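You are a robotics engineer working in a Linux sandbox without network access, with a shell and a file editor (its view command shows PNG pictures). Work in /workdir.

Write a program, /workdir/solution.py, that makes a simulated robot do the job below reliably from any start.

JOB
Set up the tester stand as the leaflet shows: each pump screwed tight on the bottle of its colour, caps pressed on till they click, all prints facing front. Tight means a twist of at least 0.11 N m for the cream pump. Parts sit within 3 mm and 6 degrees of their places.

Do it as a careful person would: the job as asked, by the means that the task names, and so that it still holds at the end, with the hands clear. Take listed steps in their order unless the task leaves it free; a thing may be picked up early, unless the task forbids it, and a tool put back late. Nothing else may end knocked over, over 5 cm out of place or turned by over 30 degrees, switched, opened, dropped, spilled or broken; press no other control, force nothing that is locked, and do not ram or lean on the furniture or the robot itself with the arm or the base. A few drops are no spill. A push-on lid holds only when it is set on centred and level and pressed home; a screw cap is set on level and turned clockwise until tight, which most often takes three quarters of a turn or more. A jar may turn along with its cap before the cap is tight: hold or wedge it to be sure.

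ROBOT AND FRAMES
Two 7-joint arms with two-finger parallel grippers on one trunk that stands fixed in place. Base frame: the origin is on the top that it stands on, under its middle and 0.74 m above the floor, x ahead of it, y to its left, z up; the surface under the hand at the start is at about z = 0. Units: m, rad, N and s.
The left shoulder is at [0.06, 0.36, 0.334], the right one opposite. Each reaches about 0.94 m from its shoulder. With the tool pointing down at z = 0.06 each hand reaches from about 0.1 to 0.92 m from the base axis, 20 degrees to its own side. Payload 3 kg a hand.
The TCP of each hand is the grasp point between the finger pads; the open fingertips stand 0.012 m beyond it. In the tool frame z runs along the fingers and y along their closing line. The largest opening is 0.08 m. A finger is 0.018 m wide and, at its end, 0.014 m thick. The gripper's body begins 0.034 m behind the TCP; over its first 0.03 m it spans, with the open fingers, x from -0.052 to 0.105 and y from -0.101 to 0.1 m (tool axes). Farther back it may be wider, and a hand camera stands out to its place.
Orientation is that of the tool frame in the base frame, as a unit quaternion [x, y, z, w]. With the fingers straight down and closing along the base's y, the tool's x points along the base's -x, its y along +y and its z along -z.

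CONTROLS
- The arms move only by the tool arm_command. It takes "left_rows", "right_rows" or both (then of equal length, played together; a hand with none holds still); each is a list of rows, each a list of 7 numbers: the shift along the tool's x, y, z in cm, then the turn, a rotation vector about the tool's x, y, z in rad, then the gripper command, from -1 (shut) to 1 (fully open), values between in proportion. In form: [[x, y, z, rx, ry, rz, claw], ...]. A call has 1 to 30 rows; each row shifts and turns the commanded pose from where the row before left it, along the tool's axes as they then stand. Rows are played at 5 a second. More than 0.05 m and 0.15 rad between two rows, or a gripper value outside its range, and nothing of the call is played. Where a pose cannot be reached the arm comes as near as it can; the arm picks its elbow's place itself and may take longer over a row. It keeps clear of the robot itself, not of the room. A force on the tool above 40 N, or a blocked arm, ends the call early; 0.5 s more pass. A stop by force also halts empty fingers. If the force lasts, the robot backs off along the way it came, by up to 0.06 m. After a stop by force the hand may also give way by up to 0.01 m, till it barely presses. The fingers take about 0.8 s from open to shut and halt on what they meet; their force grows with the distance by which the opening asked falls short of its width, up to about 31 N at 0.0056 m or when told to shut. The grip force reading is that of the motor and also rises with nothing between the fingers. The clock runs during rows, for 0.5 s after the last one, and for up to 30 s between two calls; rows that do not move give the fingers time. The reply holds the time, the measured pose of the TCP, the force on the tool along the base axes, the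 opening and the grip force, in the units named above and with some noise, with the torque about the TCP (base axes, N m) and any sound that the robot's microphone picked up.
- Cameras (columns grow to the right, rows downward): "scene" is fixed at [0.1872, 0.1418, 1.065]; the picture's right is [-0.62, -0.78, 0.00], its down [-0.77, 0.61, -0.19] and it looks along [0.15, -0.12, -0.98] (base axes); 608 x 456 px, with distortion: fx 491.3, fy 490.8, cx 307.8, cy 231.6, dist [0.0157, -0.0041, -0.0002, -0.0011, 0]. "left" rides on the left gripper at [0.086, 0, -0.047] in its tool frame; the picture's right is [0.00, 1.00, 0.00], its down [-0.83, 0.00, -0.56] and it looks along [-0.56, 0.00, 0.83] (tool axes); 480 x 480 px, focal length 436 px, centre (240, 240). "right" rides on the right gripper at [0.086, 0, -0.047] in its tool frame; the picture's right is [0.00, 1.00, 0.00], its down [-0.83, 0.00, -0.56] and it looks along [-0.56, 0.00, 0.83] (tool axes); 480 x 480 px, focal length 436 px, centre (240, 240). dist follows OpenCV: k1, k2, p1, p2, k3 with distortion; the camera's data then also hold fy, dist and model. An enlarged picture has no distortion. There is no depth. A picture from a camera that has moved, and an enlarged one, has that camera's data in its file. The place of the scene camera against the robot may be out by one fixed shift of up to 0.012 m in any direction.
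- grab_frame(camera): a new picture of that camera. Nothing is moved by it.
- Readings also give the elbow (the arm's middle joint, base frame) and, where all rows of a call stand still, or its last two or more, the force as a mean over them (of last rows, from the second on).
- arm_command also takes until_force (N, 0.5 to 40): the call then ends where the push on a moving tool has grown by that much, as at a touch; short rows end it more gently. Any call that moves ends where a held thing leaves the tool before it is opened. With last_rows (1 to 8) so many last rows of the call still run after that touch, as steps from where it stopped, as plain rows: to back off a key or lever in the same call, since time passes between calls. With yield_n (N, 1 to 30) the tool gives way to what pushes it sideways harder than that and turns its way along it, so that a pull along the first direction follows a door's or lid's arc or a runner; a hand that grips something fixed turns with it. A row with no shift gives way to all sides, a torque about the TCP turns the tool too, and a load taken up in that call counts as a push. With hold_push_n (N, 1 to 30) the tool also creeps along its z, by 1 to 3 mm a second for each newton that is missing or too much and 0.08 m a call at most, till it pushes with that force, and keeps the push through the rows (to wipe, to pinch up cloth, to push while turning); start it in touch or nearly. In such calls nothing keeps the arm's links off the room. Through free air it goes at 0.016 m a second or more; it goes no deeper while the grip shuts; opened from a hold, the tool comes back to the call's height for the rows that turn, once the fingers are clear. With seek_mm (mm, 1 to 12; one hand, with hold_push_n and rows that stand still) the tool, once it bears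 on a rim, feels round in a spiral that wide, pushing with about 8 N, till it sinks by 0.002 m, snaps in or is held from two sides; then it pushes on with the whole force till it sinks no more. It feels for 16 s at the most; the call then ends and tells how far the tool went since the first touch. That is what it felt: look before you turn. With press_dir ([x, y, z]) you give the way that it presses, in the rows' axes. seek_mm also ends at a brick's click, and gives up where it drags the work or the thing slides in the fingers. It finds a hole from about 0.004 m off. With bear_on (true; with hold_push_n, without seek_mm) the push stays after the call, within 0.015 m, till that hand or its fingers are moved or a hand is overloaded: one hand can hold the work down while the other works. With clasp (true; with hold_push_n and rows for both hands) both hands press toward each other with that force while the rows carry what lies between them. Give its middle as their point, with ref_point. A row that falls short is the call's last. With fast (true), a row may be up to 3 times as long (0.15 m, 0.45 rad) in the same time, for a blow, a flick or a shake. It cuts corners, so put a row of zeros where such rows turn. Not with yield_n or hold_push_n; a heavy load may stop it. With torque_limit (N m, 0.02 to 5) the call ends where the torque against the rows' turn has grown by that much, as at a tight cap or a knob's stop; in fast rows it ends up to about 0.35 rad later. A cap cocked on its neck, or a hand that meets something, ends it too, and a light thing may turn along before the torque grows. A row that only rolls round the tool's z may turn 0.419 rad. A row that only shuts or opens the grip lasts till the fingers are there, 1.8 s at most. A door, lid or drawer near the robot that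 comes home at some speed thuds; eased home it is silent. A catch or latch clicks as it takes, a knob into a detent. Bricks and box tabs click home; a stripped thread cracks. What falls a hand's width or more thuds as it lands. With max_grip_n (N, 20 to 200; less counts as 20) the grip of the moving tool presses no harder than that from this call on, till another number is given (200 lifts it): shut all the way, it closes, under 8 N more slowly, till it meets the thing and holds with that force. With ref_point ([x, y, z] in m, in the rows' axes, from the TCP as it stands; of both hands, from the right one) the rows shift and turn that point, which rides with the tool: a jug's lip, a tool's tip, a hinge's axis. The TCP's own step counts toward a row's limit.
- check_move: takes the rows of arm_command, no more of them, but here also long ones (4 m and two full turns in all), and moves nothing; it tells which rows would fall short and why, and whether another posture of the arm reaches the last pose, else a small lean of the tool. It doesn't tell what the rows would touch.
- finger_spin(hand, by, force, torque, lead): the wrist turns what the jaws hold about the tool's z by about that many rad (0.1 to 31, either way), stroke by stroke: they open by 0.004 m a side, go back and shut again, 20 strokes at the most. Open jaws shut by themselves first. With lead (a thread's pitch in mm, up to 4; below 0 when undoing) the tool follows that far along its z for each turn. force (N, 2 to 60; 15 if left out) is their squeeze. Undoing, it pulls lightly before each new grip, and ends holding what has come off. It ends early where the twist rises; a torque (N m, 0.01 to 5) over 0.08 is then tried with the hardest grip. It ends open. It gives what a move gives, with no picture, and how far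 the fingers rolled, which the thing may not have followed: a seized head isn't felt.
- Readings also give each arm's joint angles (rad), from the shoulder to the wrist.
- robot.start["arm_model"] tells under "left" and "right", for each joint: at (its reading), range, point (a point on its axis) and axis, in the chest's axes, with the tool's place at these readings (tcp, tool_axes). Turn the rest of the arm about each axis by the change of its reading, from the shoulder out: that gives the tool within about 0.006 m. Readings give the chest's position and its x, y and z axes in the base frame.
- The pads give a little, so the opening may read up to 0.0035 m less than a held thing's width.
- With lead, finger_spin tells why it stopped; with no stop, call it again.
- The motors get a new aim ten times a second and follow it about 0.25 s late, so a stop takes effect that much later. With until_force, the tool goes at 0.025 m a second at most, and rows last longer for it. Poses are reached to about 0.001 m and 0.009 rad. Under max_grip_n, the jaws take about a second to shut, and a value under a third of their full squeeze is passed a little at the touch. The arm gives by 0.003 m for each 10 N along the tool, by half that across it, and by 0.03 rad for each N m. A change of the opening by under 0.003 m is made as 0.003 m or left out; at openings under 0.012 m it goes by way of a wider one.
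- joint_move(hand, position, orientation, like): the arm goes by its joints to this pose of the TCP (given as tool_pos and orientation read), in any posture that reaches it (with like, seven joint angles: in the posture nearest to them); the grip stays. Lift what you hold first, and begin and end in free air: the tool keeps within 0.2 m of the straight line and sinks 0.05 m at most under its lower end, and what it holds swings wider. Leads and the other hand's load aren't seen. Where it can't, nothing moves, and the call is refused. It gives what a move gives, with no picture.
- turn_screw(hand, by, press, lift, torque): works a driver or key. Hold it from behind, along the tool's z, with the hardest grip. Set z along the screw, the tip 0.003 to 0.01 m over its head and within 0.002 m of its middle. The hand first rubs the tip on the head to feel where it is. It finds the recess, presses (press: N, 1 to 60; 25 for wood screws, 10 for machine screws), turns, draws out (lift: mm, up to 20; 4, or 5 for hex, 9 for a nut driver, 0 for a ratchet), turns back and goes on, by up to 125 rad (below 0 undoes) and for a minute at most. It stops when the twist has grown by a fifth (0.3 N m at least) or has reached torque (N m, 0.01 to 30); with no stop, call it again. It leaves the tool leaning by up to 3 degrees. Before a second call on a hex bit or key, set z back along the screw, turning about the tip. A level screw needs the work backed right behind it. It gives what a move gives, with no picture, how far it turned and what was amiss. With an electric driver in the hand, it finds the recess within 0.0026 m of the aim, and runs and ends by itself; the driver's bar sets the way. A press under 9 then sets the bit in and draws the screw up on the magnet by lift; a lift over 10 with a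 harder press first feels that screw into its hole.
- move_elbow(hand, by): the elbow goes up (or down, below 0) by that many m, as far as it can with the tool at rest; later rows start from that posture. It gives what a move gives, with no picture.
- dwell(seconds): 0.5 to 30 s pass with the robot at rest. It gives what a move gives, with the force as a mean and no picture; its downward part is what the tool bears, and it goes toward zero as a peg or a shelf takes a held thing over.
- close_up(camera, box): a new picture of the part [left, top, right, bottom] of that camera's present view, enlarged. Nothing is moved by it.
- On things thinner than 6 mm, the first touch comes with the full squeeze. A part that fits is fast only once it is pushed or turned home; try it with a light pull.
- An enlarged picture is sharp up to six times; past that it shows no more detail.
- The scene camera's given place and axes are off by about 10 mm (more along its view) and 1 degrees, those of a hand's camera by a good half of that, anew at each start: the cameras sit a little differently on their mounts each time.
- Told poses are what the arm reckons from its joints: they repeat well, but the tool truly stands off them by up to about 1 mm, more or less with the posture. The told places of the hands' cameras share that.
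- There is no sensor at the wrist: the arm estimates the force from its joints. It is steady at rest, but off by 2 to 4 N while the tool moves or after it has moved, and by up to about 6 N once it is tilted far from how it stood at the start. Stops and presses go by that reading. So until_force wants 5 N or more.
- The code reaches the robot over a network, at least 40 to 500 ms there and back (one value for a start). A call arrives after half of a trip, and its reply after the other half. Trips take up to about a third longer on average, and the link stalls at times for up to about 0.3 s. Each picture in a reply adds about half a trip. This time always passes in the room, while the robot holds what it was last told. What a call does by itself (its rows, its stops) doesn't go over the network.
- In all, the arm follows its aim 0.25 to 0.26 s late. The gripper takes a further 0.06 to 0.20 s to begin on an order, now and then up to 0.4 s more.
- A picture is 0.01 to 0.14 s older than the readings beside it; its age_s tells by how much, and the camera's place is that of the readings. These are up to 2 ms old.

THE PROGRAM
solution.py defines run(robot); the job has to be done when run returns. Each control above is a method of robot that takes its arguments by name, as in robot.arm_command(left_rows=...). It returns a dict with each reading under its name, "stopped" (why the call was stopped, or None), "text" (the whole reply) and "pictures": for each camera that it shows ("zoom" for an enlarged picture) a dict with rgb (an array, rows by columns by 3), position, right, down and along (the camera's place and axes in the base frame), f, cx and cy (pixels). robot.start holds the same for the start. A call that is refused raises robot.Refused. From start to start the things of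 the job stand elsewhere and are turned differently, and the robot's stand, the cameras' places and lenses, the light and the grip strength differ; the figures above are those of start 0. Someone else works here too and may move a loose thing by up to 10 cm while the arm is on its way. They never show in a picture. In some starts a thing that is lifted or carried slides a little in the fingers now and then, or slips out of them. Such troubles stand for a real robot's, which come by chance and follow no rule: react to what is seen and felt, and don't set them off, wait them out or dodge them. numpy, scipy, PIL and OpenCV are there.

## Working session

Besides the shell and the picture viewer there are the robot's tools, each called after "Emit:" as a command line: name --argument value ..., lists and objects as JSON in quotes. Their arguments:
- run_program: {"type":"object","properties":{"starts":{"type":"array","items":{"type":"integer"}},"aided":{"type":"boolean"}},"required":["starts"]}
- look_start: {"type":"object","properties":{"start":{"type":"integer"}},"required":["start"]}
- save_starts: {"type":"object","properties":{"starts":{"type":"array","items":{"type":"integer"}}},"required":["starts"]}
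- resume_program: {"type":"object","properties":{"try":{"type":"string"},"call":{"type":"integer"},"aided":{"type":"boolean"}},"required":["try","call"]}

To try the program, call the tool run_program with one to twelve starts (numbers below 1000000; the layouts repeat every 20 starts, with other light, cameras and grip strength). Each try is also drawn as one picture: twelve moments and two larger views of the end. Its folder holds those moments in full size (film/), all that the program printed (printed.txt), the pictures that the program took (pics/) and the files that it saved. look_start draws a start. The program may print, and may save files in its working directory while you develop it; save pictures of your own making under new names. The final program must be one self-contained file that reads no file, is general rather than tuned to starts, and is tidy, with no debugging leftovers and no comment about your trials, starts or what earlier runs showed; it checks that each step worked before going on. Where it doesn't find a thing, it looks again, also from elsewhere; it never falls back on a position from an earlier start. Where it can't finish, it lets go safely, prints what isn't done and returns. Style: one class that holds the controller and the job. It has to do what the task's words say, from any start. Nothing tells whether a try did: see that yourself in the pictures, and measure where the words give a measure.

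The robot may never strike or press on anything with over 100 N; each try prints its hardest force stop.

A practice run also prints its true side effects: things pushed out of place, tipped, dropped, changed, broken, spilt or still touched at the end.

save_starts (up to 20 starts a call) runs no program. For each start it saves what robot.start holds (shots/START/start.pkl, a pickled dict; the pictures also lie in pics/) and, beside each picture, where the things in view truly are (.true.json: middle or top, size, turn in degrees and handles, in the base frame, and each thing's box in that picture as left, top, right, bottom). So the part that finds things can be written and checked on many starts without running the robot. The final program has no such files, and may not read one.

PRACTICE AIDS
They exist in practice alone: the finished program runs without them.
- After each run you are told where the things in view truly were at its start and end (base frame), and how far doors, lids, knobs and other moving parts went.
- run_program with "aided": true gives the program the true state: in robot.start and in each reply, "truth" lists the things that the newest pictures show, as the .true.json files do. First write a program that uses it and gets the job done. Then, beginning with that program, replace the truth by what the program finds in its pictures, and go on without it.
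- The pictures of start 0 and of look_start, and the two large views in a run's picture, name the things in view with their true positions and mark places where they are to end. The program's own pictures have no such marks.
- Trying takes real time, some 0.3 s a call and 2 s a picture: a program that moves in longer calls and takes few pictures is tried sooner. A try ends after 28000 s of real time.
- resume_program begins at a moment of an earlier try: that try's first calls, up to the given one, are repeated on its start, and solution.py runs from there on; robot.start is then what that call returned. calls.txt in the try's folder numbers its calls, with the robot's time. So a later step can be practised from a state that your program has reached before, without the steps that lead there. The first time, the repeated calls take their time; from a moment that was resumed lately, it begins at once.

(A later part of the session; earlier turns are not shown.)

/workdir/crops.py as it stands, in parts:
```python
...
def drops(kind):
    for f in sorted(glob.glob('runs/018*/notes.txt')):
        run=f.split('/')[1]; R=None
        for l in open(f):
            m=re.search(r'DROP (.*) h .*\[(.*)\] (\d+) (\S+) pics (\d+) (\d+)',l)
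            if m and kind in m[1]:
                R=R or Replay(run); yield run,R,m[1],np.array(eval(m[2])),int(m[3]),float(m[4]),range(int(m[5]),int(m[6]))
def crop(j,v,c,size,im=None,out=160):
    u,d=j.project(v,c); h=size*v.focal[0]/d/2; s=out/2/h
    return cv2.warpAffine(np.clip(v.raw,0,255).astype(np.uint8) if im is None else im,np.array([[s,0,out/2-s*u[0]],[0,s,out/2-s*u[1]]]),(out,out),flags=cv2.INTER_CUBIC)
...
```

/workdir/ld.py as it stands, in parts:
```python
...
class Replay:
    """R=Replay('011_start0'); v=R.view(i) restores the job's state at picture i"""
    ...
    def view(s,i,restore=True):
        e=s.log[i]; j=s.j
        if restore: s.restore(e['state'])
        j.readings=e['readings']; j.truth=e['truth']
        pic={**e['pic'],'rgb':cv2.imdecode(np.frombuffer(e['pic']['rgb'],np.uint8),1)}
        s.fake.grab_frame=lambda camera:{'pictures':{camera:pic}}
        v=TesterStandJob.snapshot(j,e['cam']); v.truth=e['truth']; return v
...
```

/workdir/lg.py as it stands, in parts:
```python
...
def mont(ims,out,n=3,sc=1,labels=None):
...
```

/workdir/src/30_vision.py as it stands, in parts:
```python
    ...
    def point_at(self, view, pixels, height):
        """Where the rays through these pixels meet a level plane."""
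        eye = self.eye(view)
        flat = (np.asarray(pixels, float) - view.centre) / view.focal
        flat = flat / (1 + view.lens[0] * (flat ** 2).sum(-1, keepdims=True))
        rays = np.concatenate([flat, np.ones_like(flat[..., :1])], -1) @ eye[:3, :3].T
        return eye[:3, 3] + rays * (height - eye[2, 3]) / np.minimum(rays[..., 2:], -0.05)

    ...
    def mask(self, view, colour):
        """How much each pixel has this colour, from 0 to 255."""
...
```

```bash
cd /workdir; cat dev.py r_full.py r_drop.py ld.py crops.py build.sh rv.py
```

```text
import pickle, time, traceback, sys
np.set_printoptions(precision=4, suppress=True, linewidth=170)
TRUE_NAME = {"bottle": "hand cream bottle", "pump": "cream pump", "cap": "dust cap", "block": "price block",
             "card": "poster card", "rack": "pump rack", "rest": "card rest"}
TRUE_MID = {"bottle": .0475, "pump": -.01, "cap": .0145, "block": .013, "card": .09, "rack": .037, "rest": .016}
class Dev(TesterStandJob):
    def __init__(self, robot):
        super().__init__(robot); self.log = []; self.calls = []; self.n = 0; self.truth = []; self.t0 = time.time(); self.cpu = time.process_time()
    def say(self, *a):
        print(f"[{self.n} {self.readings['time']:.0f}s]", *a); self.note(*a)
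    def note(self, *a):
        print(f"[{self.n} {self.readings['time']:.0f}s p{len(self.log)}]", *a, file=open("notes.txt", "a"))
    def back_out(self):
        self.note("SETBACK", sys.exc_info()[1]); super().back_out()
    def call(self, control, **k):
        try:
            return super().call(control, **k)
        except self.robot.Refused as e:
            self.calls.append(dict(n=self.n, control=control, hand=k.get("hand"), by="REFUSED", k=k, before=self.posture(self.arms[k.get("hand", "left")]), p=len(self.log), state=self.state(), reply={a: b for a, b in self.readings.items() if a not in ("pictures", "truth", "text", "arm_model")}))
            self.note("REFUSED", control, str(e)[:200]); raise
    def heard_reply(self, control, k, reply):
        self.n += 1; self.reply = reply
        hand = k.get("hand") or next((h for h in HANDS if f"{h}_rows" in k), None)
        if hand and "time" in reply:
            by = "<".join(f.name for f in traceback.extract_stack()[::-1] if f.name not in ("heard_reply", "f", "call", "play"))[:45]
            self.calls.append(dict(n=self.n, control=control, hand=hand, by=by, k=k, before=self.posture(self.arms[hand]), p=len(self.log), reply={a: b for a, b in reply.items() if a not in ("pictures", "truth", "text")}))
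            print(self.n, f"{reply['time']:.0f}s p{len(self.log)}", hand[0], control[:5], by, reply[f"{hand}_tool_pos"], "F", reply[f"{hand}_contact_force"], "w", reply[f"{hand}_gripper_width"], (reply["stopped"] or "")[:90], reply.get("heard") or "", file=open("moves.txt", "a"))
        if reply.get("stopped") and not ("until_force" in k and "as much as was asked" in reply["stopped"]):
            (self.note if control == "finger_spin" or "seek_mm" in k else self.say)("STOP", control, reply["stopped"][:130])
        if "seek_mm" in k: self.note("SEEK", reply["stopped"], {a: b for a, b in reply.items() if not a.startswith(("left", "right", "chest")) and a not in ("pictures", "truth", "text", "stopped")})
        if reply.get("heard"): (self.note if reply["heard"] == "snap" else self.say)("heard", reply["heard"])
        if control == "grab_frame": self.truth = reply.get("truth") or []
    def snapshot(self, camera):
        v = super().snapshot(camera); pic = self.reply["pictures"][camera]
        self.log.append(dict(n=self.n, cam=camera, by=sys._getframe(1).f_code.co_name + "<" + sys._getframe(2).f_code.co_name,
            pic={**pic, "rgb": cv2.imencode(".png", np.asarray(pic["rgb"]))[1].tobytes()}, truth=self.truth,
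            readings={k: x for k, x in self.readings.items() if k not in ("pictures", "text", "truth", "arm_model")}, state=self.state()))
        v.truth = self.truth
        return v
    def measure_load(self, arm, base):
        firm = arm.firm_grasp; th = arm.load
        seen = super().measure_load(arm, base); d = inverse(firm) @ arm.grasp
        self.note("   load", len(self.log) - 1, th.name, "SLID" if firm is not arm.firm_grasp else "", (d[:3, 3] / MM).round(1), (turn_of(d) / DEGREE).round(1), self.err(th), "base", ((seen - base.pose)[:2, 3] / MM).round(1))
        return seen
    def attempt(self, action):
        ok = super().attempt(action); th = getattr(action, "args", [None])[0]
        (self.note if ok else self.say)("done" if ok else "FAILED", getattr(action, "func", action).__name__, *([th.name, self.active.hand, self.err(th)] if th else [[t.name for t in self.missing()]]))
        return ok
    def state(self):
        return dict(mount=dict(self.mount), table=dict(self.table_colour),
                    things={k: (t.pose, t.placed, t.front) for k, t in self.things.items()},
                    arms={h: (a.load and a.load.name, a.grasp, a.opening) for h, a in self.arms.items()})
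    def err(self, thing, truth=None):
        c = [t for t in (self.truth if truth is None else truth) if t["name"] == TRUE_NAME.get(thing.kind)]
        if not c or thing.pose is None: return ""
        mid = (thing.pose @ shift(z=TRUE_MID[thing.kind]))[:3, 3]
        t = min(c, key=lambda t: length(mid - t["centre"]))
        dy = (yaw_of(thing.pose) / DEGREE - t["yaw"] + 180) % 360 - 180
        return f"err {np.round((mid - t['centre']) / MM, 1)}" + (f" yaw {dy:.1f}" if thing.kind in ("bottle", "block", "card", "rack", "rest") else "") + f" tilt {tilt_of(thing.pose) / DEGREE:.1f}/{t['tilt']}"
    def save(self):
        pickle.dump(dict(log=self.log, calls=self.calls, end=self.state(), start={k: v for k, v in self.robot.start.items() if k != "pictures"} | {"pictures": {"scene": {"position": self.robot.start["pictures"]["scene"]["position"]}}}), open("log.pkl", "wb"))
        self.say(f"real {time.time() - self.t0:.0f}s cpu {time.process_time() - self.cpu:.0f}s pictures {len(self.log)}")
class Spy:
    def __init__(self, robot): self.r = robot; self.start = robot.start; self.Refused = robot.Refused; self.job = None
    def __getattr__(self, name):
        def f(**k):
            reply = getattr(self.r, name)(**k); self.job.heard_reply(name, k, reply); return reply
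        return f
def make(robot, cls=Dev):
    spy = Spy(robot); spy.job = cls(spy); return spy.job
def run(robot):
    j = make(robot)
    try:
        j.say("LEFT", j.work())
    except Exception:
        traceback.print_exc(file=sys.stdout)
    finally:
        j.save()
def run(robot):
    j = make(robot); rng = np.random.default_rng(int(abs(robot.start["right_tool_pos"][0]) * 1e5))
    try:
        j.attempt(j.prepare); j.drops = []
        order = ["green pump", "cap 1", "green bottle", "pink pump", "cap 2", "block", "pink bottle", "cap 3", "orange pump", "orange bottle", "card"]
        for name in order:
            th = j.things[name]
            try:
                if not j.confirm(th, j.look_at(j.middle(th), .35)): j.note("gone", name); continue
                th.front = 1
                j.lift = lambda arm, way: setattr(j, "way", way)
                arm = j.take(th, lambda a, g: Record(cost=0)); way = j.way
                start = j.tool(arm); h = rng.uniform(.04, way.top)
                j.glide(arm, shift(*way.rise * .03) @ start, .008)
                steps = j.steps_to(arm, shift(*way.rise * way.top) @ start, .02)
                k = int(len(steps) * (h - .03) / (way.top - .03))
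                arm.load = None; here = j.middle(th)
                before = [t["centre"] for t in j.truth if t["name"] == TRUE_NAME[th.kind] and length(np.array(t["centre"]) - here)[()] > 0]
                j.call("arm_command", **{f"{arm.hand}_rows": [[*map(float, s * ([100] * 3 + [1] * 3)), -1 if i < k - 1 else 2 * way.opening / OPEN - 1] for i, s in enumerate(steps + [np.zeros(6)] * 5)]})
                arm.opening = way.opening; th.pose = None; p0 = len(j.log)
                j.floor = .1 if th.kind != "card" else .19
                j.look_at(here * [1, 1, 0], .42, leans=(0, 15))
                known = [j.middle(o) if o.pose is not None else None for o in j.things.values() if o.kind == th.kind and o is not th]
                c = [t for t in j.truth if t["name"] == TRUE_NAME[th.kind] and not any(m is not None and length((m - t["centre"])[:2]) < .012 for m in known)]
                if not c: j.note("DROP", name, "unseen"); continue
                t = min(c, key=lambda t: length((np.array(t["centre"]) - here)[:2]))
                j.floor = .05
                h0 = rng.uniform(0, 6.28)
                for head in (0, 2.1, 4.2):
                    j.look_at(np.array(t["centre"]), .25, leans=(35, 50), headings=h0 + head + np.array([-.4, 0, .4]))
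                j.floor = 0
                t = min([u for u in j.truth if u["name"] == t["name"]] or [t], key=lambda u: length(np.array(u["centre"]) - t["centre"]))
                j.note("DROP", name, f"h {h:.2f} moved {length((np.array(t['centre']) - here)[:2]):.3f}", t["centre"], t["tilt"], t["yaw"], "pics", p0, len(j.log))
                th.pose = shift(*t["centre"]) @ shift(*-th.shape.middle)
            except Setback as e:
                j.say("setback", name, e); j.floor = 0; j.back_out()
    except Exception:
        traceback.print_exc(file=sys.stdout)
    finally:
        j.save()
import pickle,time,lg,glob,json,sys
exec(''.join(open(f).read() for f in sorted(glob.glob('src/[1-8]*.py'))))
np.set_printoptions(precision=4,suppress=True,linewidth=170)
class Fake:
    class Refused(Exception): pass
    def __init__(s,start): s.start=start
    def grab_frame(s,camera): return {'pictures':{camera:s.start['pictures'][camera]}}
def job(s): return TesterStandJob(Fake(pickle.load(open(f'shots/{s}/start.pkl','rb'))))
def show(j,v,things=None,sc=1,poses=None):
    im=cv2.resize(np.clip(v.raw,0,255).astype(np.uint8),None,fx=sc,fy=sc,interpolation=cv2.INTER_CUBIC)
    for k,th in enumerate(things or j.things.values()):
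        pose=th.pose if poses is None else poses[k]
        if pose is None or not th.colour: continue
        for P,col in((j.outline(v,th,pose)[0],(255,0,0)),(j.inner_lines(v,th,pose)[0],(0,80,255))):
            for u in (j.project(v,P)[0]+.5)*sc-.5: cv2.circle(im,(int(u[0]*16),int(u[1]*16)),12,col,-1,cv2.LINE_AA,4)
    return im
exec(open('dev.py').read())
class Replay:
    """R=Replay('011_start0'); v=R.view(i) restores the job's state at picture i"""
    def __init__(s,run):
        s.d=pickle.load(open(f'runs/{run}/log.pkl','rb')); s.log=s.d['log']; s.fake=Fake(s.d['start']); s.j=Dev(s.fake); s.j.readings=s.log[0]['readings']
    def restore(s,st):
        j=s.j; j.mount=dict(st['mount']); j.table_colour=dict(st['table'])
        for k,(p,pl,fr) in st['things'].items():
            if k in j.things: t=j.things[k]; t.pose,t.placed,t.front=p,pl,fr
        for h,(l,g,o) in st['arms'].items(): a=j.arms[h]; a.load,a.grasp,a.opening=j.things[l] if l else None,g,o; a.firm_grasp=g
    def view(s,i,restore=True):
        e=s.log[i]; j=s.j
        if restore: s.restore(e['state'])
        j.readings=e['readings']; j.truth=e['truth']
        pic={**e['pic'],'rgb':cv2.imdecode(np.frombuffer(e['pic']['rgb'],np.uint8),1)}
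        s.fake.grab_frame=lambda camera:{'pictures':{camera:pic}}
        v=TesterStandJob.snapshot(j,e['cam']); v.truth=e['truth']; return v
    def index(s): return ' '.join(f"{i}:{e['n']}{e['cam'][0]}:{e['by']}" for i,e in enumerate(s.log))
from ld import *
import re
def drops(kind):
    for f in sorted(glob.glob('runs/018*/notes.txt')):
        run=f.split('/')[1]; R=None
        for l in open(f):
            m=re.search(r'DROP (.*) h .*\[(.*)\] (\d+) (\S+) pics (\d+) (\d+)',l)
            if m and kind in m[1]:
                R=R or Replay(run); yield run,R,m[1],np.array(eval(m[2])),int(m[3]),float(m[4]),range(int(m[5]),int(m[6]))
def crop(j,v,c,size,im=None,out=160):
    u,d=j.project(v,c); h=size*v.focal[0]/d/2; s=out/2/h
    return cv2.warpAffine(np.clip(v.raw,0,255).astype(np.uint8) if im is None else im,np.array([[s,0,out/2-s*u[0]],[0,s,out/2-s*u[1]]]),(out,out),flags=cv2.INTER_CUBIC)
if __name__=='__main__':
    ims=[];lab=[]
    for kind,size in(('cap',.06),('pump',.13)):
        for run,R,name,c,tilt,yaw,idx in drops(kind):
            if tilt>20:
                for i in (list(idx)+[idx[-1]]*3)[:4]: v=R.view(i); ims.append(crop(R.j,v,c,size)); lab.append(f'{run[9:]} {i}')
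    lg.mont(ims,'pics/a.png',8,1.15,lab)
#!/bin/bash
# build.sh [dev tail]
cd /workdir; cat src/[1-8]*.py > solution.py
if [ -n "$1" ]; then cat "$@" >> solution.py; else cat src/90_run.py >> solution.py; fi
python -m py_compile solution.py
# rv.py RUN ncols scale idx..   (overlay = the state just after that picture was used)
from ld import *
R=Replay(sys.argv[1])
if len(sys.argv)<3: print(R.index()); sys.exit()
ims=[]; idx=[int(i)%len(R.log) for i in sys.argv[4:]]
for i in idx:
    v=R.view(i); nxt=R.log[i+1]['state'] if i+1<len(R.log) else R.d['end']
    held=[a.load for a in R.j.arms.values() if a.load]; R.restore(nxt)
    for a in R.j.arms.values():
        if a.load and a.load in held: a.load.pose=R.j.tool(a)@inverse(a.grasp)
        elif a.load: a.load.pose=R.log[i]['state']['things'][a.load.name][0]
    ims.append(show(R.j,v))
lg.mont(ims,'pics/a.png',int(sys.argv[2]),float(sys.argv[3]),[f"{i} n{R.log[i]['n']} {R.log[i]['by']}" for i in idx])
```

```bash
cd /workdir; sed -n 85,152p src/20_robot.py; cat t6.py t7.py; grep -h DROP runs/018*/notes.txt | cut -c1-150 | head -120
```

```text
        axes, points = arm.axes, arm.points
        last = np.arange(*arm.limits[6], 0.04) - arm.zero[6]
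        whole, back = pose[:3, :3] @ arm.tool[:3, :3].T, about(axes[6], -last)
        turn = whole @ back
        offset = turned(whole, points[6] - back @ points[6] - arm.tool[:3, 3]) + pose[:3, 3]
        span = length(turn @ points[4] + offset - points[0])
        fore, upper = points[4] - points[3], points[0] - points[3]
        cosine = (fore @ fore + upper @ upper - span ** 2) / (2 * length(fore) * length(upper))
        shoulder = turned(undone(turn), points[0] - offset) - points[4]
        middle, found = arm.limits.mean(1), []
        for elbow_sign, wrist_sign in product((1, -1), repeat=2):
            bend = angle_about(axes[3], fore, upper) + elbow_sign * np.arccos(np.clip(cosine, -1, 1))
            elbow = about(axes[3], bend)
            *wrist, exists = two_angles(axes[4], axes[5], shoulder,
                                        turned(undone(elbow), upper) - fore, wrist_sign)
            rest = turn @ undone(elbow @ about(axes[4], wrist[0]) @ about(axes[5], wrist[1]))
            for sign in (1, -1):
                *swing, _ = two_angles(axes[0], axes[1], axes[2], rest @ axes[2], sign)
                twist = undone(about(axes[0], swing[0]) @ about(axes[1], swing[1])) @ rest
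                angles = [*swing, angle_about(axes[2], axes[1], twist @ axes[1]), bend, *wrist, last]
                postures = (np.stack(angles, -1) + arm.zero - middle + np.pi) % (2 * np.pi) - np.pi + middle
                inside = (postures > arm.limits[:, 0] + 0.115) & (postures < arm.limits[:, 1] - 0.115)
                found.append(postures[exists & (abs(cosine) < 0.985) & inside.all(1)])
        return np.concatenate(found)

    @staticmethod
    def hand_balls(opening, load=None, grasp=None):
        """Balls round the fingers, the hand and its load, in the tool frame."""
        half = opening / MM / 2
        parts = [grid(xs, (-half - out, half + out), zs, radius) for xs, out, zs, radius in (
            ((-3, 3), 6, (6, -2), 6), ([0], 9.5, [-12], 9.5), ((0,), 14, [-25], 13))] + [HAND]
        for low, high in load.shape.boxes / MM if load else ():
            radius = max(6, min(high - low) / 2)
            balls = grid(*(np.linspace(a + radius * 0.7, b - radius * 0.7, int((b - a) / radius / 2.5) + 2)
                           for a, b in zip(low, high)), radius)
            parts.append(np.column_stack([apply(inverse(grasp), balls[:, :3]), balls[:, 3]]))
        return np.concatenate(parts)

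    def arm_balls(self, arm, postures, carried):
        """Centres and radii of an arm's balls and of those that its tool carries."""
        links = self.link_poses(arm, postures)
        own = links[..., arm.links, :, :]
        centres = np.concatenate([turned(own[..., :3, :3], arm.centres) + own[..., :3, 3],
                                  apply(links[..., 7, :, :] @ arm.tool, carried[:, :3])], -2)
        return centres, np.append(arm.radii, carried[:, 3])

    def carried_by(self, arm):
        return self.hand_balls(self.width(arm), arm.load, arm.grasp)

    def other(self, arm):
        return self.arms[HANDS[1 - HANDS.index(arm.hand)]]

    # Clearance

    def room_gaps(self, centres, radii, skip=(), floor=-1.0, within=0.06):
        """How far each ball stays off the things and above a floor; at most within."""
        points = centres.reshape(-1, 3)
        radii = np.broadcast_to(radii, centres.shape[:-1]).ravel()
        gaps = np.minimum(points[:, 2] - radii - floor, within)
        held = [arm.load for arm in self.arms.values()]
        for thing in self.things.values():
            if thing.pose is None or any(thing is spared for spared in (*skip, *held)):
                continue
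            local, boxes = (points - thing.pose[:3, 3]) @ thing.pose[:3, :3], thing.shape.boxes
            if thing.shape.round:
                local = np.column_stack([length(local[:, :2]), 0 * radii, local[:, 2]])
            outside = np.maximum(boxes[:, 0].min(0) - local, local - boxes[:, 1].max(0)).max(1)
            near = np.flatnonzero(outside - radii < within)
# offline planning on the true layouts
from ld import *
import re
def layout(s):
    j=job(s); T={}
    for f in glob.glob(f'shots/{s}/**/*.true.json',recursive=True):
        d=json.load(open(f)); d=d if isinstance(d,list) else d.get('things',d)
        for t in d: T.setdefault((t['name'],*np.round(t['centre'],2)),t)
    lf=[t for t in T.values() if t['name']=='leaflet'][0]
    j.find_stand=None
    if lf['yaw']>-60: P=frame((.395,-.17,0) if lf['centre'][0]>.59 else (.3246,-.0993,0),(0,0,-45*DEGREE))
    else: P=frame((.36,{0:.1}.get(s,min((.1,-.1,-.2,.2,0),key=lambda y:abs(y-lf['centre'][1]))),0),(0,0,-QUARTER))
    j.leaf=apply(inverse(P),np.array([lf['centre']]))[0]; j.stand.pose=P; j.furnish(); j.floor=0
    for t in T.values():
        kind={v:k for k,v in TRUE_NAME.items()}.get(t['name'])
        if not kind: continue
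        pose=frame(np.array(t['centre'])-[0,0,TRUE_MID[kind]],(0,0,t['yaw']*DEGREE))
        if kind in('bottle','cap','block','rest','rack'): pose[2,3]=0
        c=[x for x in j.things.values() if x.kind==kind and x.pose is None]
        if c: c[0].pose=pose
    return j
if __name__=='__main__':
  for s in map(int,sys.argv[1:]):
    j=layout(s); out=[]; t0=time.time()
    j.readings=dict(j.readings)
    for a in j.arms.values(): j.readings[f'{a.hand}_joint angles']=j.parking(a)*[0.3,1,1,1,1,1,1]
    B=j.things['block']; later={th.name:seat for _,(f,th,seat,*r) in j.steps() if th.kind in('bottle','pump','cap')}
    on=j.onward(B,j.stand.pose@shift(0,-.054,.012)@BLOCK_LEAN,j.stand); out.append(str((j.leaf[:2]/MM).round()))
    if B.pose is not None and not j.can_plan(B,on,later):
        spots=list(islice((p for p in j.free_spots(B) if j.can_plan(B,on,{**later,'block':p})),5))
        try:
            arm,g,way=j.plan(B,lambda a,g:next(filter(None,(j.access(a,B,p,g,.008) for p in spots)),None),(0,-30,30,-50,50))
            out.append(f"STAGE({len(spots)}) {arm.hand[0]} x{g[0,3]/MM:.0f} p{np.arccos(-g[2,2])/DEGREE:.0f} skew{yaw_of(way.turn)/DEGREE:.0f} slant{way.rise[2]!=np.linalg.norm(way.rise)} c{way.cost:.0f}"); B.pose=spots[0]
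        except NoWay: out.append('NOSTAGE')
    for name,(f,th,seat,*rest) in j.steps():
        if th.pose is None: out.append('?'); th.pose=seat; continue
        try:
            if f==j.tighten:
                arm,q,low,arc=j.plan_strokes(th,seat); out.append(f'{arm.hand[0]}{arc:.1f}' if arc<2.29 else '')
            else:
                e=rest[1] if len(rest)>1 else np.eye(4)
                arm,g,way=j.plan(th,j.onward(th,seat@e,rest[0])); w2=j.way_in(arm,th,g,seat@e,rest[0])
                out.append(f"{th.kind[:3]}:{arm.hand[0]}{np.arccos(-g[2,2])/DEGREE:.0f}°{way.cost:.0f}+{w2.cost:.0f}"+(f'x{g[0,3]/MM:.0f}' if th.kind=='card' else '')); j.active=arm
        except Setback as e: out.append('FAIL '+th.kind)
        th.pose=seat; th.placed=True
    print(s,f'{time.time()-t0:.0f}s',' '.join(out))
from t6 import *
def who(j,C,Rr,skip):
    best=(1,None,None)
    for t in j.things.values():
        if t.pose is None or any(t is x for x in skip): continue
        g=j.room_gaps(C,Rr,[x for x in j.things.values() if x is not t])
        if g.min()<best[0]: a=np.unravel_index(g.argmin(),g.shape); best=(g.min(),t.name,int(a[0]),int(a[1]))
    return (float(round(best[0]/MM,1)),*best[1:])
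if __name__=='__main__':
  for s,target in eval(sys.argv[1]):
    j=layout(s)
    for name,(f,th,seat,*rest) in j.steps():
        if th.name==target: break
        th.pose=seat
    loc=inverse(j.stand.pose)@th.pose; print(s,target,'at',loc[:3,3],round(yaw_of(loc)/DEGREE),'base',th.pose[:2,3])
    k=HANDLING[th.kind]; hold=[j.things[HOLDERS[th.kind][0]]] if th.kind in HOLDERS else []
    try: arm,g,way=j.plan(th,j.onward(th,seat,rest[0])); print('   OK',arm.hand,g[0,3],np.arccos(-g[2,2])/DEGREE,way.cost,way.top); continue
    except NoWay: pass
    res=[]
    for (x,h,yaw),p,a in product(k.grips,(0,15,-15,30,-30,45,-45),range(0,360,15 if th.shape.round else 360)):
        g=shift(x*MM,0,h*MM+.002)@pointing(yaw*DEGREE,p*DEGREE); hand=j.hand_balls(j.grip_width(th,g)+.01)
        line=np.array([shift(z=z)@th.pose@spin(z=a*DEGREE)@g for z in np.linspace(.16,0,9)])
        w=who(j,apply(line,hand[:,:3]),hand[:,3],[th,*hold]); res.append((w,x,yaw,p,a,(hand[w[3]]/MM).round().tolist(),line))
    for r in sorted(res,key=lambda r:-r[0][0])[:3]:
        o=[]
        for arm in j.arms.values():
            Q=j.postures_for(arm,r[-1][-1])
            if len(Q): gq=j.clearance(arm,Q,j.hand_balls(OPEN)[-5:-1],[th],j.parking(j.other(arm))); q=Q[gq.argmax()]; C,Rr=j.arm_balls(arm,q[None],j.hand_balls(OPEN)[-5:-1]); o.append((round(gq.max()/MM),who(j,C[:,10:],Rr[10:],[th])))
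        print('   ',r[:-1],o)
[65 113s p27] DROP green pump h 0.06 moved 0.000 [0.462, -0.121, 0.064] 0 -108.0 pics 23 27
[91 165s p34] DROP cap 1 h 0.05 moved 0.010 [0.265, -0.12, 0.015] 0 -71.0 pics 30 34
[109 196s p40] DROP green bottle h 0.10 moved 0.027 [0.461, 0.353, 0.022] 90 172.0 pics 37 40
[131 235s p47] DROP pink pump h 0.05 moved 0.000 [0.501, -0.018, 0.064] 0 -113.0 pics 43 47
[151 286s p53] DROP cap 2 h 0.05 moved 0.001 [0.251, -0.293, 0.015] 0 -144.0 pics 50 53
[175 329s p59] DROP block h 0.13 moved 0.003 [0.151, 0.182, 0.013] 0 -8.0 pics 56 59
[196 370s p66] DROP pink bottle h 0.06 moved 0.001 [0.445, 0.475, 0.048] 0 -103.0 pics 62 66
[214 403s p72] DROP cap 3 h 0.10 moved 0.119 [0.218, -0.216, 0.014] 90 -160.0 pics 69 72
[235 441s p79] DROP orange pump h 0.09 moved 0.001 [0.481, -0.071, 0.064] 0 -111.0 pics 75 79
[255 485s p85] DROP orange bottle h 0.06 moved 0.003 [0.311, 0.37, 0.048] 0 -41.0 pics 82 85
[275 522s p91] DROP card h 0.13 moved 0.002 [0.546, 0.353, 0.098] 1 -95.0 pics 88 91
[64 95s p27] DROP green pump h 0.11 moved 0.183 [0.294, -0.037, 0.014] 90 -20.0 pics 23 27
[86 128s p34] DROP cap 1 h 0.07 moved 0.030 [0.398, -0.003, 0.014] 90 147.0 pics 30 34
[105 158s p40] DROP green bottle h 0.06 moved 0.001 [0.246, 0.534, 0.048] 0 -63.0 pics 37 40
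[126 193s p47] DROP pink pump h 0.09 moved 0.002 [0.435, -0.096, 0.064] 0 -159.0 pics 43 47
[147 231s p54] DROP cap 2 h 0.08 moved 0.035 [0.244, -0.007, 0.014] 90 -22.0 pics 50 54
[170 277s p61] DROP block h 0.07 moved 0.005 [0.224, 0.102, 0.013] 0 113.0 pics 57 61
[193 318s p68] DROP pink bottle h 0.11 moved 0.004 [0.395, 0.558, 0.048] 0 -99.0 pics 64 68
[219 362s p75] DROP cap 3 h 0.05 moved 0.003 [0.155, -0.041, 0.015] 0 -60.0 pics 71 75
[242 397s p82] DROP orange pump h 0.11 moved 0.198 [0.253, -0.024, 0.021] 107 -95.0 pics 78 82
[267 442s p89] DROP orange bottle h 0.10 moved 0.090 [0.446, 0.36, 0.022] 90 146.0 pics 85 89
[287 474s p96] DROP card h 0.09 moved 0.002 [0.488, 0.539, 0.098] 1 -97.0 pics 92 96
[64 99s p27] DROP green pump h 0.11 moved 0.001 [0.487, -0.113, 0.064] 0 -81.0 pics 23 27
[83 129s p34] DROP cap 1 h 0.12 moved 0.019 [0.348, -0.099, 0.015] 0 -101.0 pics 30 34
[104 164s p41] DROP green bottle h 0.08 moved 0.088 [0.47, 0.592, 0.022] 90 55.0 pics 37 41
[127 203s p48] DROP pink pump h 0.08 moved 0.156 [0.349, -0.103, 0.014] 90 -40.0 pics 44 48
[159 267s p56] DROP block h 0.09 moved 0.011 [0.098, 0.098, 0.01] 90 -31.0 pics 54 56
[181 312s p62] DROP pink bottle h 0.10 moved 0.001 [0.209, 0.601, 0.048] 0 -15.0 pics 59 62
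[202 354s p69] DROP cap 3 h 0.10 moved 0.121 [0.313, -0.116, 0.015] 0 -149.0 pics 65 69
[222 392s p76] DROP orange pump h 0.07 moved 0.096 [0.43, -0.141, 0.014] 90 -21.0 pics 72 76
[246 434s p83] DROP orange bottle h 0.07 moved 0.086 [0.439, 0.425, 0.022] 90 172.0 pics 79 83
[270 468s p90] DROP card h 0.04 moved 0.002 [0.522, 0.438, 0.098] 2 -91.0 pics 86 90
[66 110s p27] DROP green pump h 0.06 moved 0.001 [0.378, -0.478, 0.064] 0 -127.0 pics 23 27
[95 166s p33] DROP cap 1 h 0.05 moved 0.009 [0.284, -0.364, 0.015] 0 -101.0 pics 30 33
[128 227s p40] DROP green bottle h 0.10 moved 0.011 [0.293, 0.21, 0.048] 0 -88.0 pics 36 40
[155 280s p47] DROP pink pump h 0.08 moved 0.001 [0.407, -0.371, 0.064] 0 -99.0 pics 43 47
[177 322s p51] DROP cap 2 unseen
[197 359s p56] DROP pink bottle unseen
[216 398s p61] DROP orange pump unseen
[233 426s p66] DROP card unseen
[60 107s p26] DROP green pump h 0.10 moved 0.000 [0.676, -0.394, 0.064] 0 -71.0 pics 22 26
[79 144s p33] DROP cap 1 h 0.09 moved 0.006 [0.436, -0.465, 0.014] 90 65.0 pics 29 33
[99 184s p40] DROP green bottle h 0.07 moved 0.002 [0.235, 0.086, 0.048] 0 -51.0 pics 36 40
[120 224s p47] DROP pink pump h 0.09 moved 0.002 [0.642, -0.287, 0.064] 0 -72.0 pics 43 47
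[139 259s p54] DROP cap 2 h 0.05 moved 0.001 [0.571, -0.536, 0.015] 0 -25.0 pics 50 54
[164 305s p61] DROP pink bottle h 0.09 moved 0.004 [0.137, 0.122, 0.048] 0 -74.0 pics 58 61
[184 345s p68] DROP cap 3 h 0.13 moved 0.021 [0.445, -0.373, 0.014] 90 -87.0 pics 64 68
[206 384s p75] DROP orange pump h 0.06 moved 0.001 [0.659, -0.34, 0.064] 0 -72.0 pics 71 75
[230 433s p81] DROP orange bottle h 0.11 moved 0.077 [0.149, -0.197, 0.016] 90 -3.0 pics 78 81
[259 490s p88] DROP card h 0.12 moved 0.001 [0.325, 0.155, 0.098] 0 -52.0 pics 84 88
[66 106s p27] DROP green pump h 0.05 moved 0.002 [0.463, -0.402, 0.064] 0 -97.0 pics 23 27
[88 148s p34] DROP cap 1 h 0.07 moved 0.004 [0.361, -0.423, 0.015] 0 -113.0 pics 30 34
[108 181s p41] DROP green bottle h 0.04 moved 0.090 [0.242, 0.049, 0.022] 90 99.0 pics 37 41
[129 218s p48] DROP pink pump h 0.07 moved 0.001 [0.476, -0.295, 0.064] 0 -94.0 pics 44 48
[151 278s p54] DROP cap 2 h 0.05 moved 0.001 [0.219, -0.313, 0.015] 0 -100.0 pics 51 54
[176 314s p61] DROP block h 0.11 moved 0.002 [0.207, -0.054, 0.013] 0 86.0 pics 57 61
[201 356s p68] DROP pink bottle h 0.13 moved 0.136 [0.489, 0.455, 0.016] 90 147.0 pics 64 68
[229 413s p74] DROP cap 3 h 0.06 moved 0.003 [0.261, -0.313, 0.015] 0 -89.0 pics 71 74
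[250 447s p81] DROP orange pump h 0.08 moved 0.002 [0.469, -0.349, 0.064] 0 -97.0 pics 77 81
[272 483s p89] DROP card h 0.04 moved 0.001 [0.508, 0.207, 0.098] 0 -79.0 pics 85 89
[68 115s p27] DROP green pump h 0.07 moved 0.000 [0.491, -0.315, 0.064] 0 -119.0 pics 23 27
[93 161s p34] DROP cap 1 h 0.04 moved 0.006 [0.34, -0.197, 0.015] 0 -79.0 pics 30 34
[112 193s p40] DROP green bottle h 0.12 moved 0.104 [0.465, 0.356, 0.016] 90 -79.0 pics 37 40
[135 238s p46] DROP pink pump h 0.15 moved 0.001 [0.548, -0.22, 0.064] 0 -121.0 pics 43 46
[150 272s p50] DROP cap 2 unseen
[169 302s p55] DROP pink bottle unseen
[186 343s p60] DROP orange pump unseen
[67 108s p27] DROP green pump h 0.09 moved 0.000 [0.387, -0.401, 0.064] 0 -126.0 pics 23 27
[87 157s p33] DROP cap 1 h 0.10 moved 0.085 [0.284, -0.453, 0.014] 90 -17.0 pics 30 33
[111 198s p40] DROP green bottle h 0.05 moved 0.081 [0.443, 0.277, 0.016] 90 0.0 pics 36 40
[131 229s p47] DROP pink pump h 0.10 moved 0.001 [0.447, -0.309, 0.064] 0 -132.0 pics 43 47
[158 290s p53] DROP cap 2 h 0.04 moved 0.043 [0.238, -0.242, 0.014] 90 -110.0 pics 50 53
[184 333s p60] DROP block h 0.07 moved 0.017 [0.159, 0.117, 0.01] 90 -172.0 pics 56 60
[208 381s p67] DROP pink bottle h 0.07 moved 0.002 [0.408, 0.339, 0.048] 0 -78.0 pics 63 67
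[236 439s p75] DROP orange pump h 0.10 moved 0.001 [0.417, -0.356, 0.064] 0 -123.0 pics 71 75
[255 469s p82] DROP orange bottle h 0.13 moved 0.001 [0.347, 0.094, 0.048] 0 21.0 pics 78 82
[273 494s p88] DROP card h 0.07 moved 0.001 [0.519, 0.092, 0.098] 1 -96.0 pics 85 88
```

```bash
cd /workdir; for f in $(grep -l unseen runs/018*/notes.txt); do echo $f; grep -B6 -A3 -m1 unseen $f | cut -c1-220; d=$(dirname $f); n=$(grep -m1 unseen $f | sed 's/^\[\([0-9]*\).*/\1/'); awk -v n=$n '$1>n-12 && $1<n+3' $d/moves.txt | cut -c1-200; done; cat t17.py | head -40
```

```text
runs/018_start25/notes.txt
[47 69s p20] done prepare []
[66 110s p27] DROP green pump h 0.06 moved 0.001 [0.378, -0.478, 0.064] 0 -127.0 pics 23 27
[95 166s p33] DROP cap 1 h 0.05 moved 0.009 [0.284, -0.364, 0.015] 0 -101.0 pics 30 33
[128 227s p40] DROP green bottle h 0.10 moved 0.011 [0.293, 0.21, 0.048] 0 -88.0 pics 36 40
[155 280s p47] DROP pink pump h 0.08 moved 0.001 [0.407, -0.371, 0.064] 0 -99.0 pics 43 47
[177 322s p51] DROP cap 2 unseen
[179 325s p52] setback block no arm can take the block to its place
[179 325s p52] SETBACK no arm can take the block to its place
[194 353s p55] heard thud
166 303s p50 l arm_c glide<settle<take<run<<module><_run_code<_run [0.2673, -0.321, 0.0537] F [0.9, 0.6, 0.3] w 0.049  
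167 304s p50 l arm_c glide<settle<take<run<<module><_run_code<_run [0.2664, -0.3206, 0.0536] F [0.5, 0.4, -0.3] w 0.049  
168 306s p50 l arm_c glide<grip<take<run<<module><_run_code<_run_m [0.2666, -0.3203, 0.0207] F [0.7, -0.7, 0.0] w 0.049  
169 308s p50 l arm_c glide<settle<grip<take<run<<module><_run_code [0.2659, -0.3212, 0.0197] F [0.6, -0.6, -1.5] w 0.049  
170 308s p50 l arm_c glide<settle<grip<take<run<<module><_run_code [0.2664, -0.3202, 0.0197] F [1.3, 0.0, -1.1] w 0.049  
171 310s p50 l arm_c glide<settle<grip<take<run<<module><_run_code [0.2667, -0.3211, 0.0204] F [0.7, 0.4, -0.6] w 0.049  
172 311s p50 l arm_c set_fingers<grip<take<run<<module><_run_code< [0.2667, -0.3211, 0.0204] F [1.0, 0.4, -0.5] w 0.0263  
173 313s p50 l arm_c glide<run<<module><_run_code<_run_module_as_m [0.2669, -0.3211, 0.0506] F [1.6, -0.7, 0.0] w 0.0263  
174 316s p50 l arm_c run<<module><_run_code<_run_module_as_main [0.2668, -0.322, 0.1554] F [0.3, -0.3, -0.8] w 0.0493  
175 319s p50 l joint swing<travel<take_turn<look_at<run<<module><_ [0.5899, 0.1754, 0.4759] F [1.6, 0.5, -1.6] w 0.0493  
176 322s p50 l joint swing<travel<take_turn<look_at<run<<module><_ [0.3051, -0.2988, 0.3333] F [0.0, -0.5, -1.2] w 0.0493  
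178 325s p51 l joint swing<travel<take_turn<look_at<run<<module><_ [0.297, 0.0659, 0.2756] F [1.0, 0.5, 0.0] w 0.0493  
runs/018_start34/notes.txt
[48 76s p20] done prepare []
[68 115s p27] DROP green pump h 0.07 moved 0.000 [0.491, -0.315, 0.064] 0 -119.0 pics 23 27
[93 161s p34] DROP cap 1 h 0.04 moved 0.006 [0.34, -0.197, 0.015] 0 -79.0 pics 30 34
[112 193s p40] DROP green bottle h 0.12 moved 0.104 [0.465, 0.356, 0.016] 90 -79.0 pics 37 40
[126 215s p43] heard thud
[135 238s p46] DROP pink pump h 0.15 moved 0.001 [0.548, -0.22, 0.064] 0 -121.0 pics 43 46
[150 272s p50] DROP cap 2 unseen
[152 275s p51] setback block no arm can take the block to its place
[152 275s p51] SETBACK no arm can take the block to its place
[169 302s p55] DROP pink bottle unseen
139 254s p47 l joint swing<travel<take_turn<take<run<<module><_run [0.5233, 0.3344, 0.4073] F [0.5, 0.7, -1.6] w 0.0363  
140 257s p47 l joint swing<travel<take_turn<take<run<<module><_run [0.3183, -0.3393, 0.1545] F [0.6, 0.3, -0.4] w 0.0363  
141 258s p47 l arm_c set_fingers<take<run<<module><_run_code<_run_ [0.319, -0.339, 0.1546] F [0.7, -0.1, 0.4] w 0.0491  
143 260s p48 l arm_c glide<take<run<<module><_run_code<_run_module [0.3191, -0.3385, 0.054] F [0.4, 0.1, 0.5] w 0.0491  
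145 263s p49 l arm_c glide<grip<take<run<<module><_run_code<_run_m [0.3192, -0.3382, 0.0198] F [0.1, 0.6, -0.9] w 0.0491  
146 264s p49 l arm_c set_fingers<grip<take<run<<module><_run_code< [0.3193, -0.3382, 0.0199] F [0.1, 0.6, -0.9] w 0.0269  
147 266s p49 l arm_c glide<run<<module><_run_code<_run_module_as_m [0.3184, -0.3381, 0.0498] F [0.0, 0.5, -2.6] w 0.0269  
148 269s p49 l arm_c run<<module><_run_code<_run_module_as_main [0.3196, -0.3378, 0.1545] F [-0.3, -0.8, -2.5] w 0.0489  
149 272s p49 l joint swing<travel<take_turn<look_at<run<<module><_ [0.3576, -0.3151, 0.3336] F [-0.5, 0.6, -2.2] w 0.0489  
151 275s p50 l joint swing<travel<take_turn<look_at<run<<module><_ [0.2086, -0.1385, 0.2761] F [-0.3, -2.5, -1.4] w 0.0489  
# rectified block faces (true pose refined), from all logs
from ld import *
import os
out=[]
for run in sorted(os.listdir('runs')):
    if run[:3] not in('016','017') or not os.path.exists(f'runs/{run}/log.pkl'): continue
    R=Replay(run); j=R.j; B=j.things['block']; n=0
    for i,e in enumerate(R.log[:-1]):
        if i<13 or i>40: continue
        t=[t for t in e['truth'] if t['name']=='price block' and t['tilt']==0]
        if not t: continue
        v=R.view(i); R.restore(R.log[min(max(i,23),len(R.log)-1)]['state'])
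        if any(a.load is B for a in j.arms.values()): continue
        pose=frame(np.array(t[0]['centre'])*[1,1,0],(0,0,t[0]['yaw']*DEGREE)); B.pose=pose
        if not j.confirm(B,[v]): continue
        for side,p in enumerate((B.pose,B.pose@spin(z=np.pi))):
            P=apply(p,grid(np.arange(-60,60,.5),[-10],np.arange(26,0,-.5))[:,:3]); way=j.eye(v)[:3,3]-P.mean(0); facing=unit(way)@-p[:3,1]
            if facing<.2 or j.visible(v,P[::37],B).mean()<.7: continue
            im=j.tone(v,j.project(v,P)[0]).reshape(240,52,3).transpose(1,0,2)
            out.append((run,i,side,facing,length(way),im))
pickle.dump(out,open('faces.pkl','wb')); print(len(out))
```

```bash
cd /workdir; python - <<'E'
from ld import *
R=Replay('018_start25')
for i in range(46,60): print(i,R.log[i]['by'],len(R.log[i]['truth']),[t['name'][:8] for t in R.log[i]['truth']][:6])
E
python rv.py 018_start25 4 .6 49 50 51 55
```

```text
46 look_at<run 13 ['hand cre', 'hand cre', 'hand cre', 'poster c', 'price bl', 'cream pu']
47 look_at<run 13 ['hand cre', 'hand cre', 'hand cre', 'poster c', 'price bl', 'cream pu']
48 take<run 12 ['hand cre', 'hand cre', 'hand cre', 'poster c', 'price bl', 'cream pu']
49 take<run 12 ['hand cre', 'hand cre', 'hand cre', 'poster c', 'price bl', 'cream pu']
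50 look_at<run 0 []
51 look_at<run 0 []
52 look_at<run 0 []
53 take<run 0 []
54 take<run 0 []
55 look_at<run 0 []
56 look_at<run 0 []
57 look_at<run 0 []
58 take<run 0 []
59 take<run 0 []
```

View /workdir/pics/a.png

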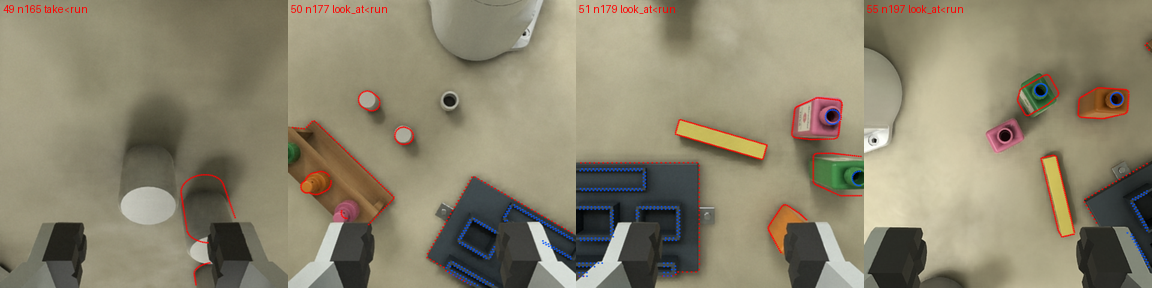

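```bash
cd /workdir; cat > t19.py <<'E'
from crops import *
ims=[];lab=[]
def add(R,i,c,size=.06):
    v=R.view(i); j=R.j
    a=crop(j,v,c,size,out=110); m=crop(j,v,c,size,cv2.cvtColor(j.mask(v,'white'),cv2.COLOR_GRAY2RGB),out=110)
    ims.append(np.vstack([a,m])); lab.append(str(i))
n=0
for run,R,name,c,tilt,yaw,idx in drops('cap'):
    if tilt>20 and n<7:
        n+=1
        for i in (list(idx)+[idx[-1]]*3)[:4]: add(R,i,c)
R=Replay('018_start25'); v=R.view(50); c=R.j.point_at(v,[(450-288)/.6,100/.6],.02); print(c); add(R,50,c)
R=Replay('018_start34'); v=R.view(49); add(R,49,np.array([.319,-.338,.015]),.12)
lg.mont(ims,'pics/a.png',12,1,lab)
E
python t19.py; grep -n "SETBACK\|DROP" runs/017_start18/notes.txt | head
```

```text
[ 0.1998 -0.3281  0.02  ]
32:[385 736s p77] SETBACK the right arm was stopped on its way: stopped (right hand): the held thing left the tool; the commanded pose is now the measured one
33:[387 739s p77] SETBACK the cap 2 slipped out of the fingers
34:[389 741s p78] SETBACK no arm can take the cap 2 to its place
35:[389 741s p78] SETBACK no arm can take the cap 2 to its place
36:[389 741s p78] SETBACK no arm can take the cap 2 to its place
```

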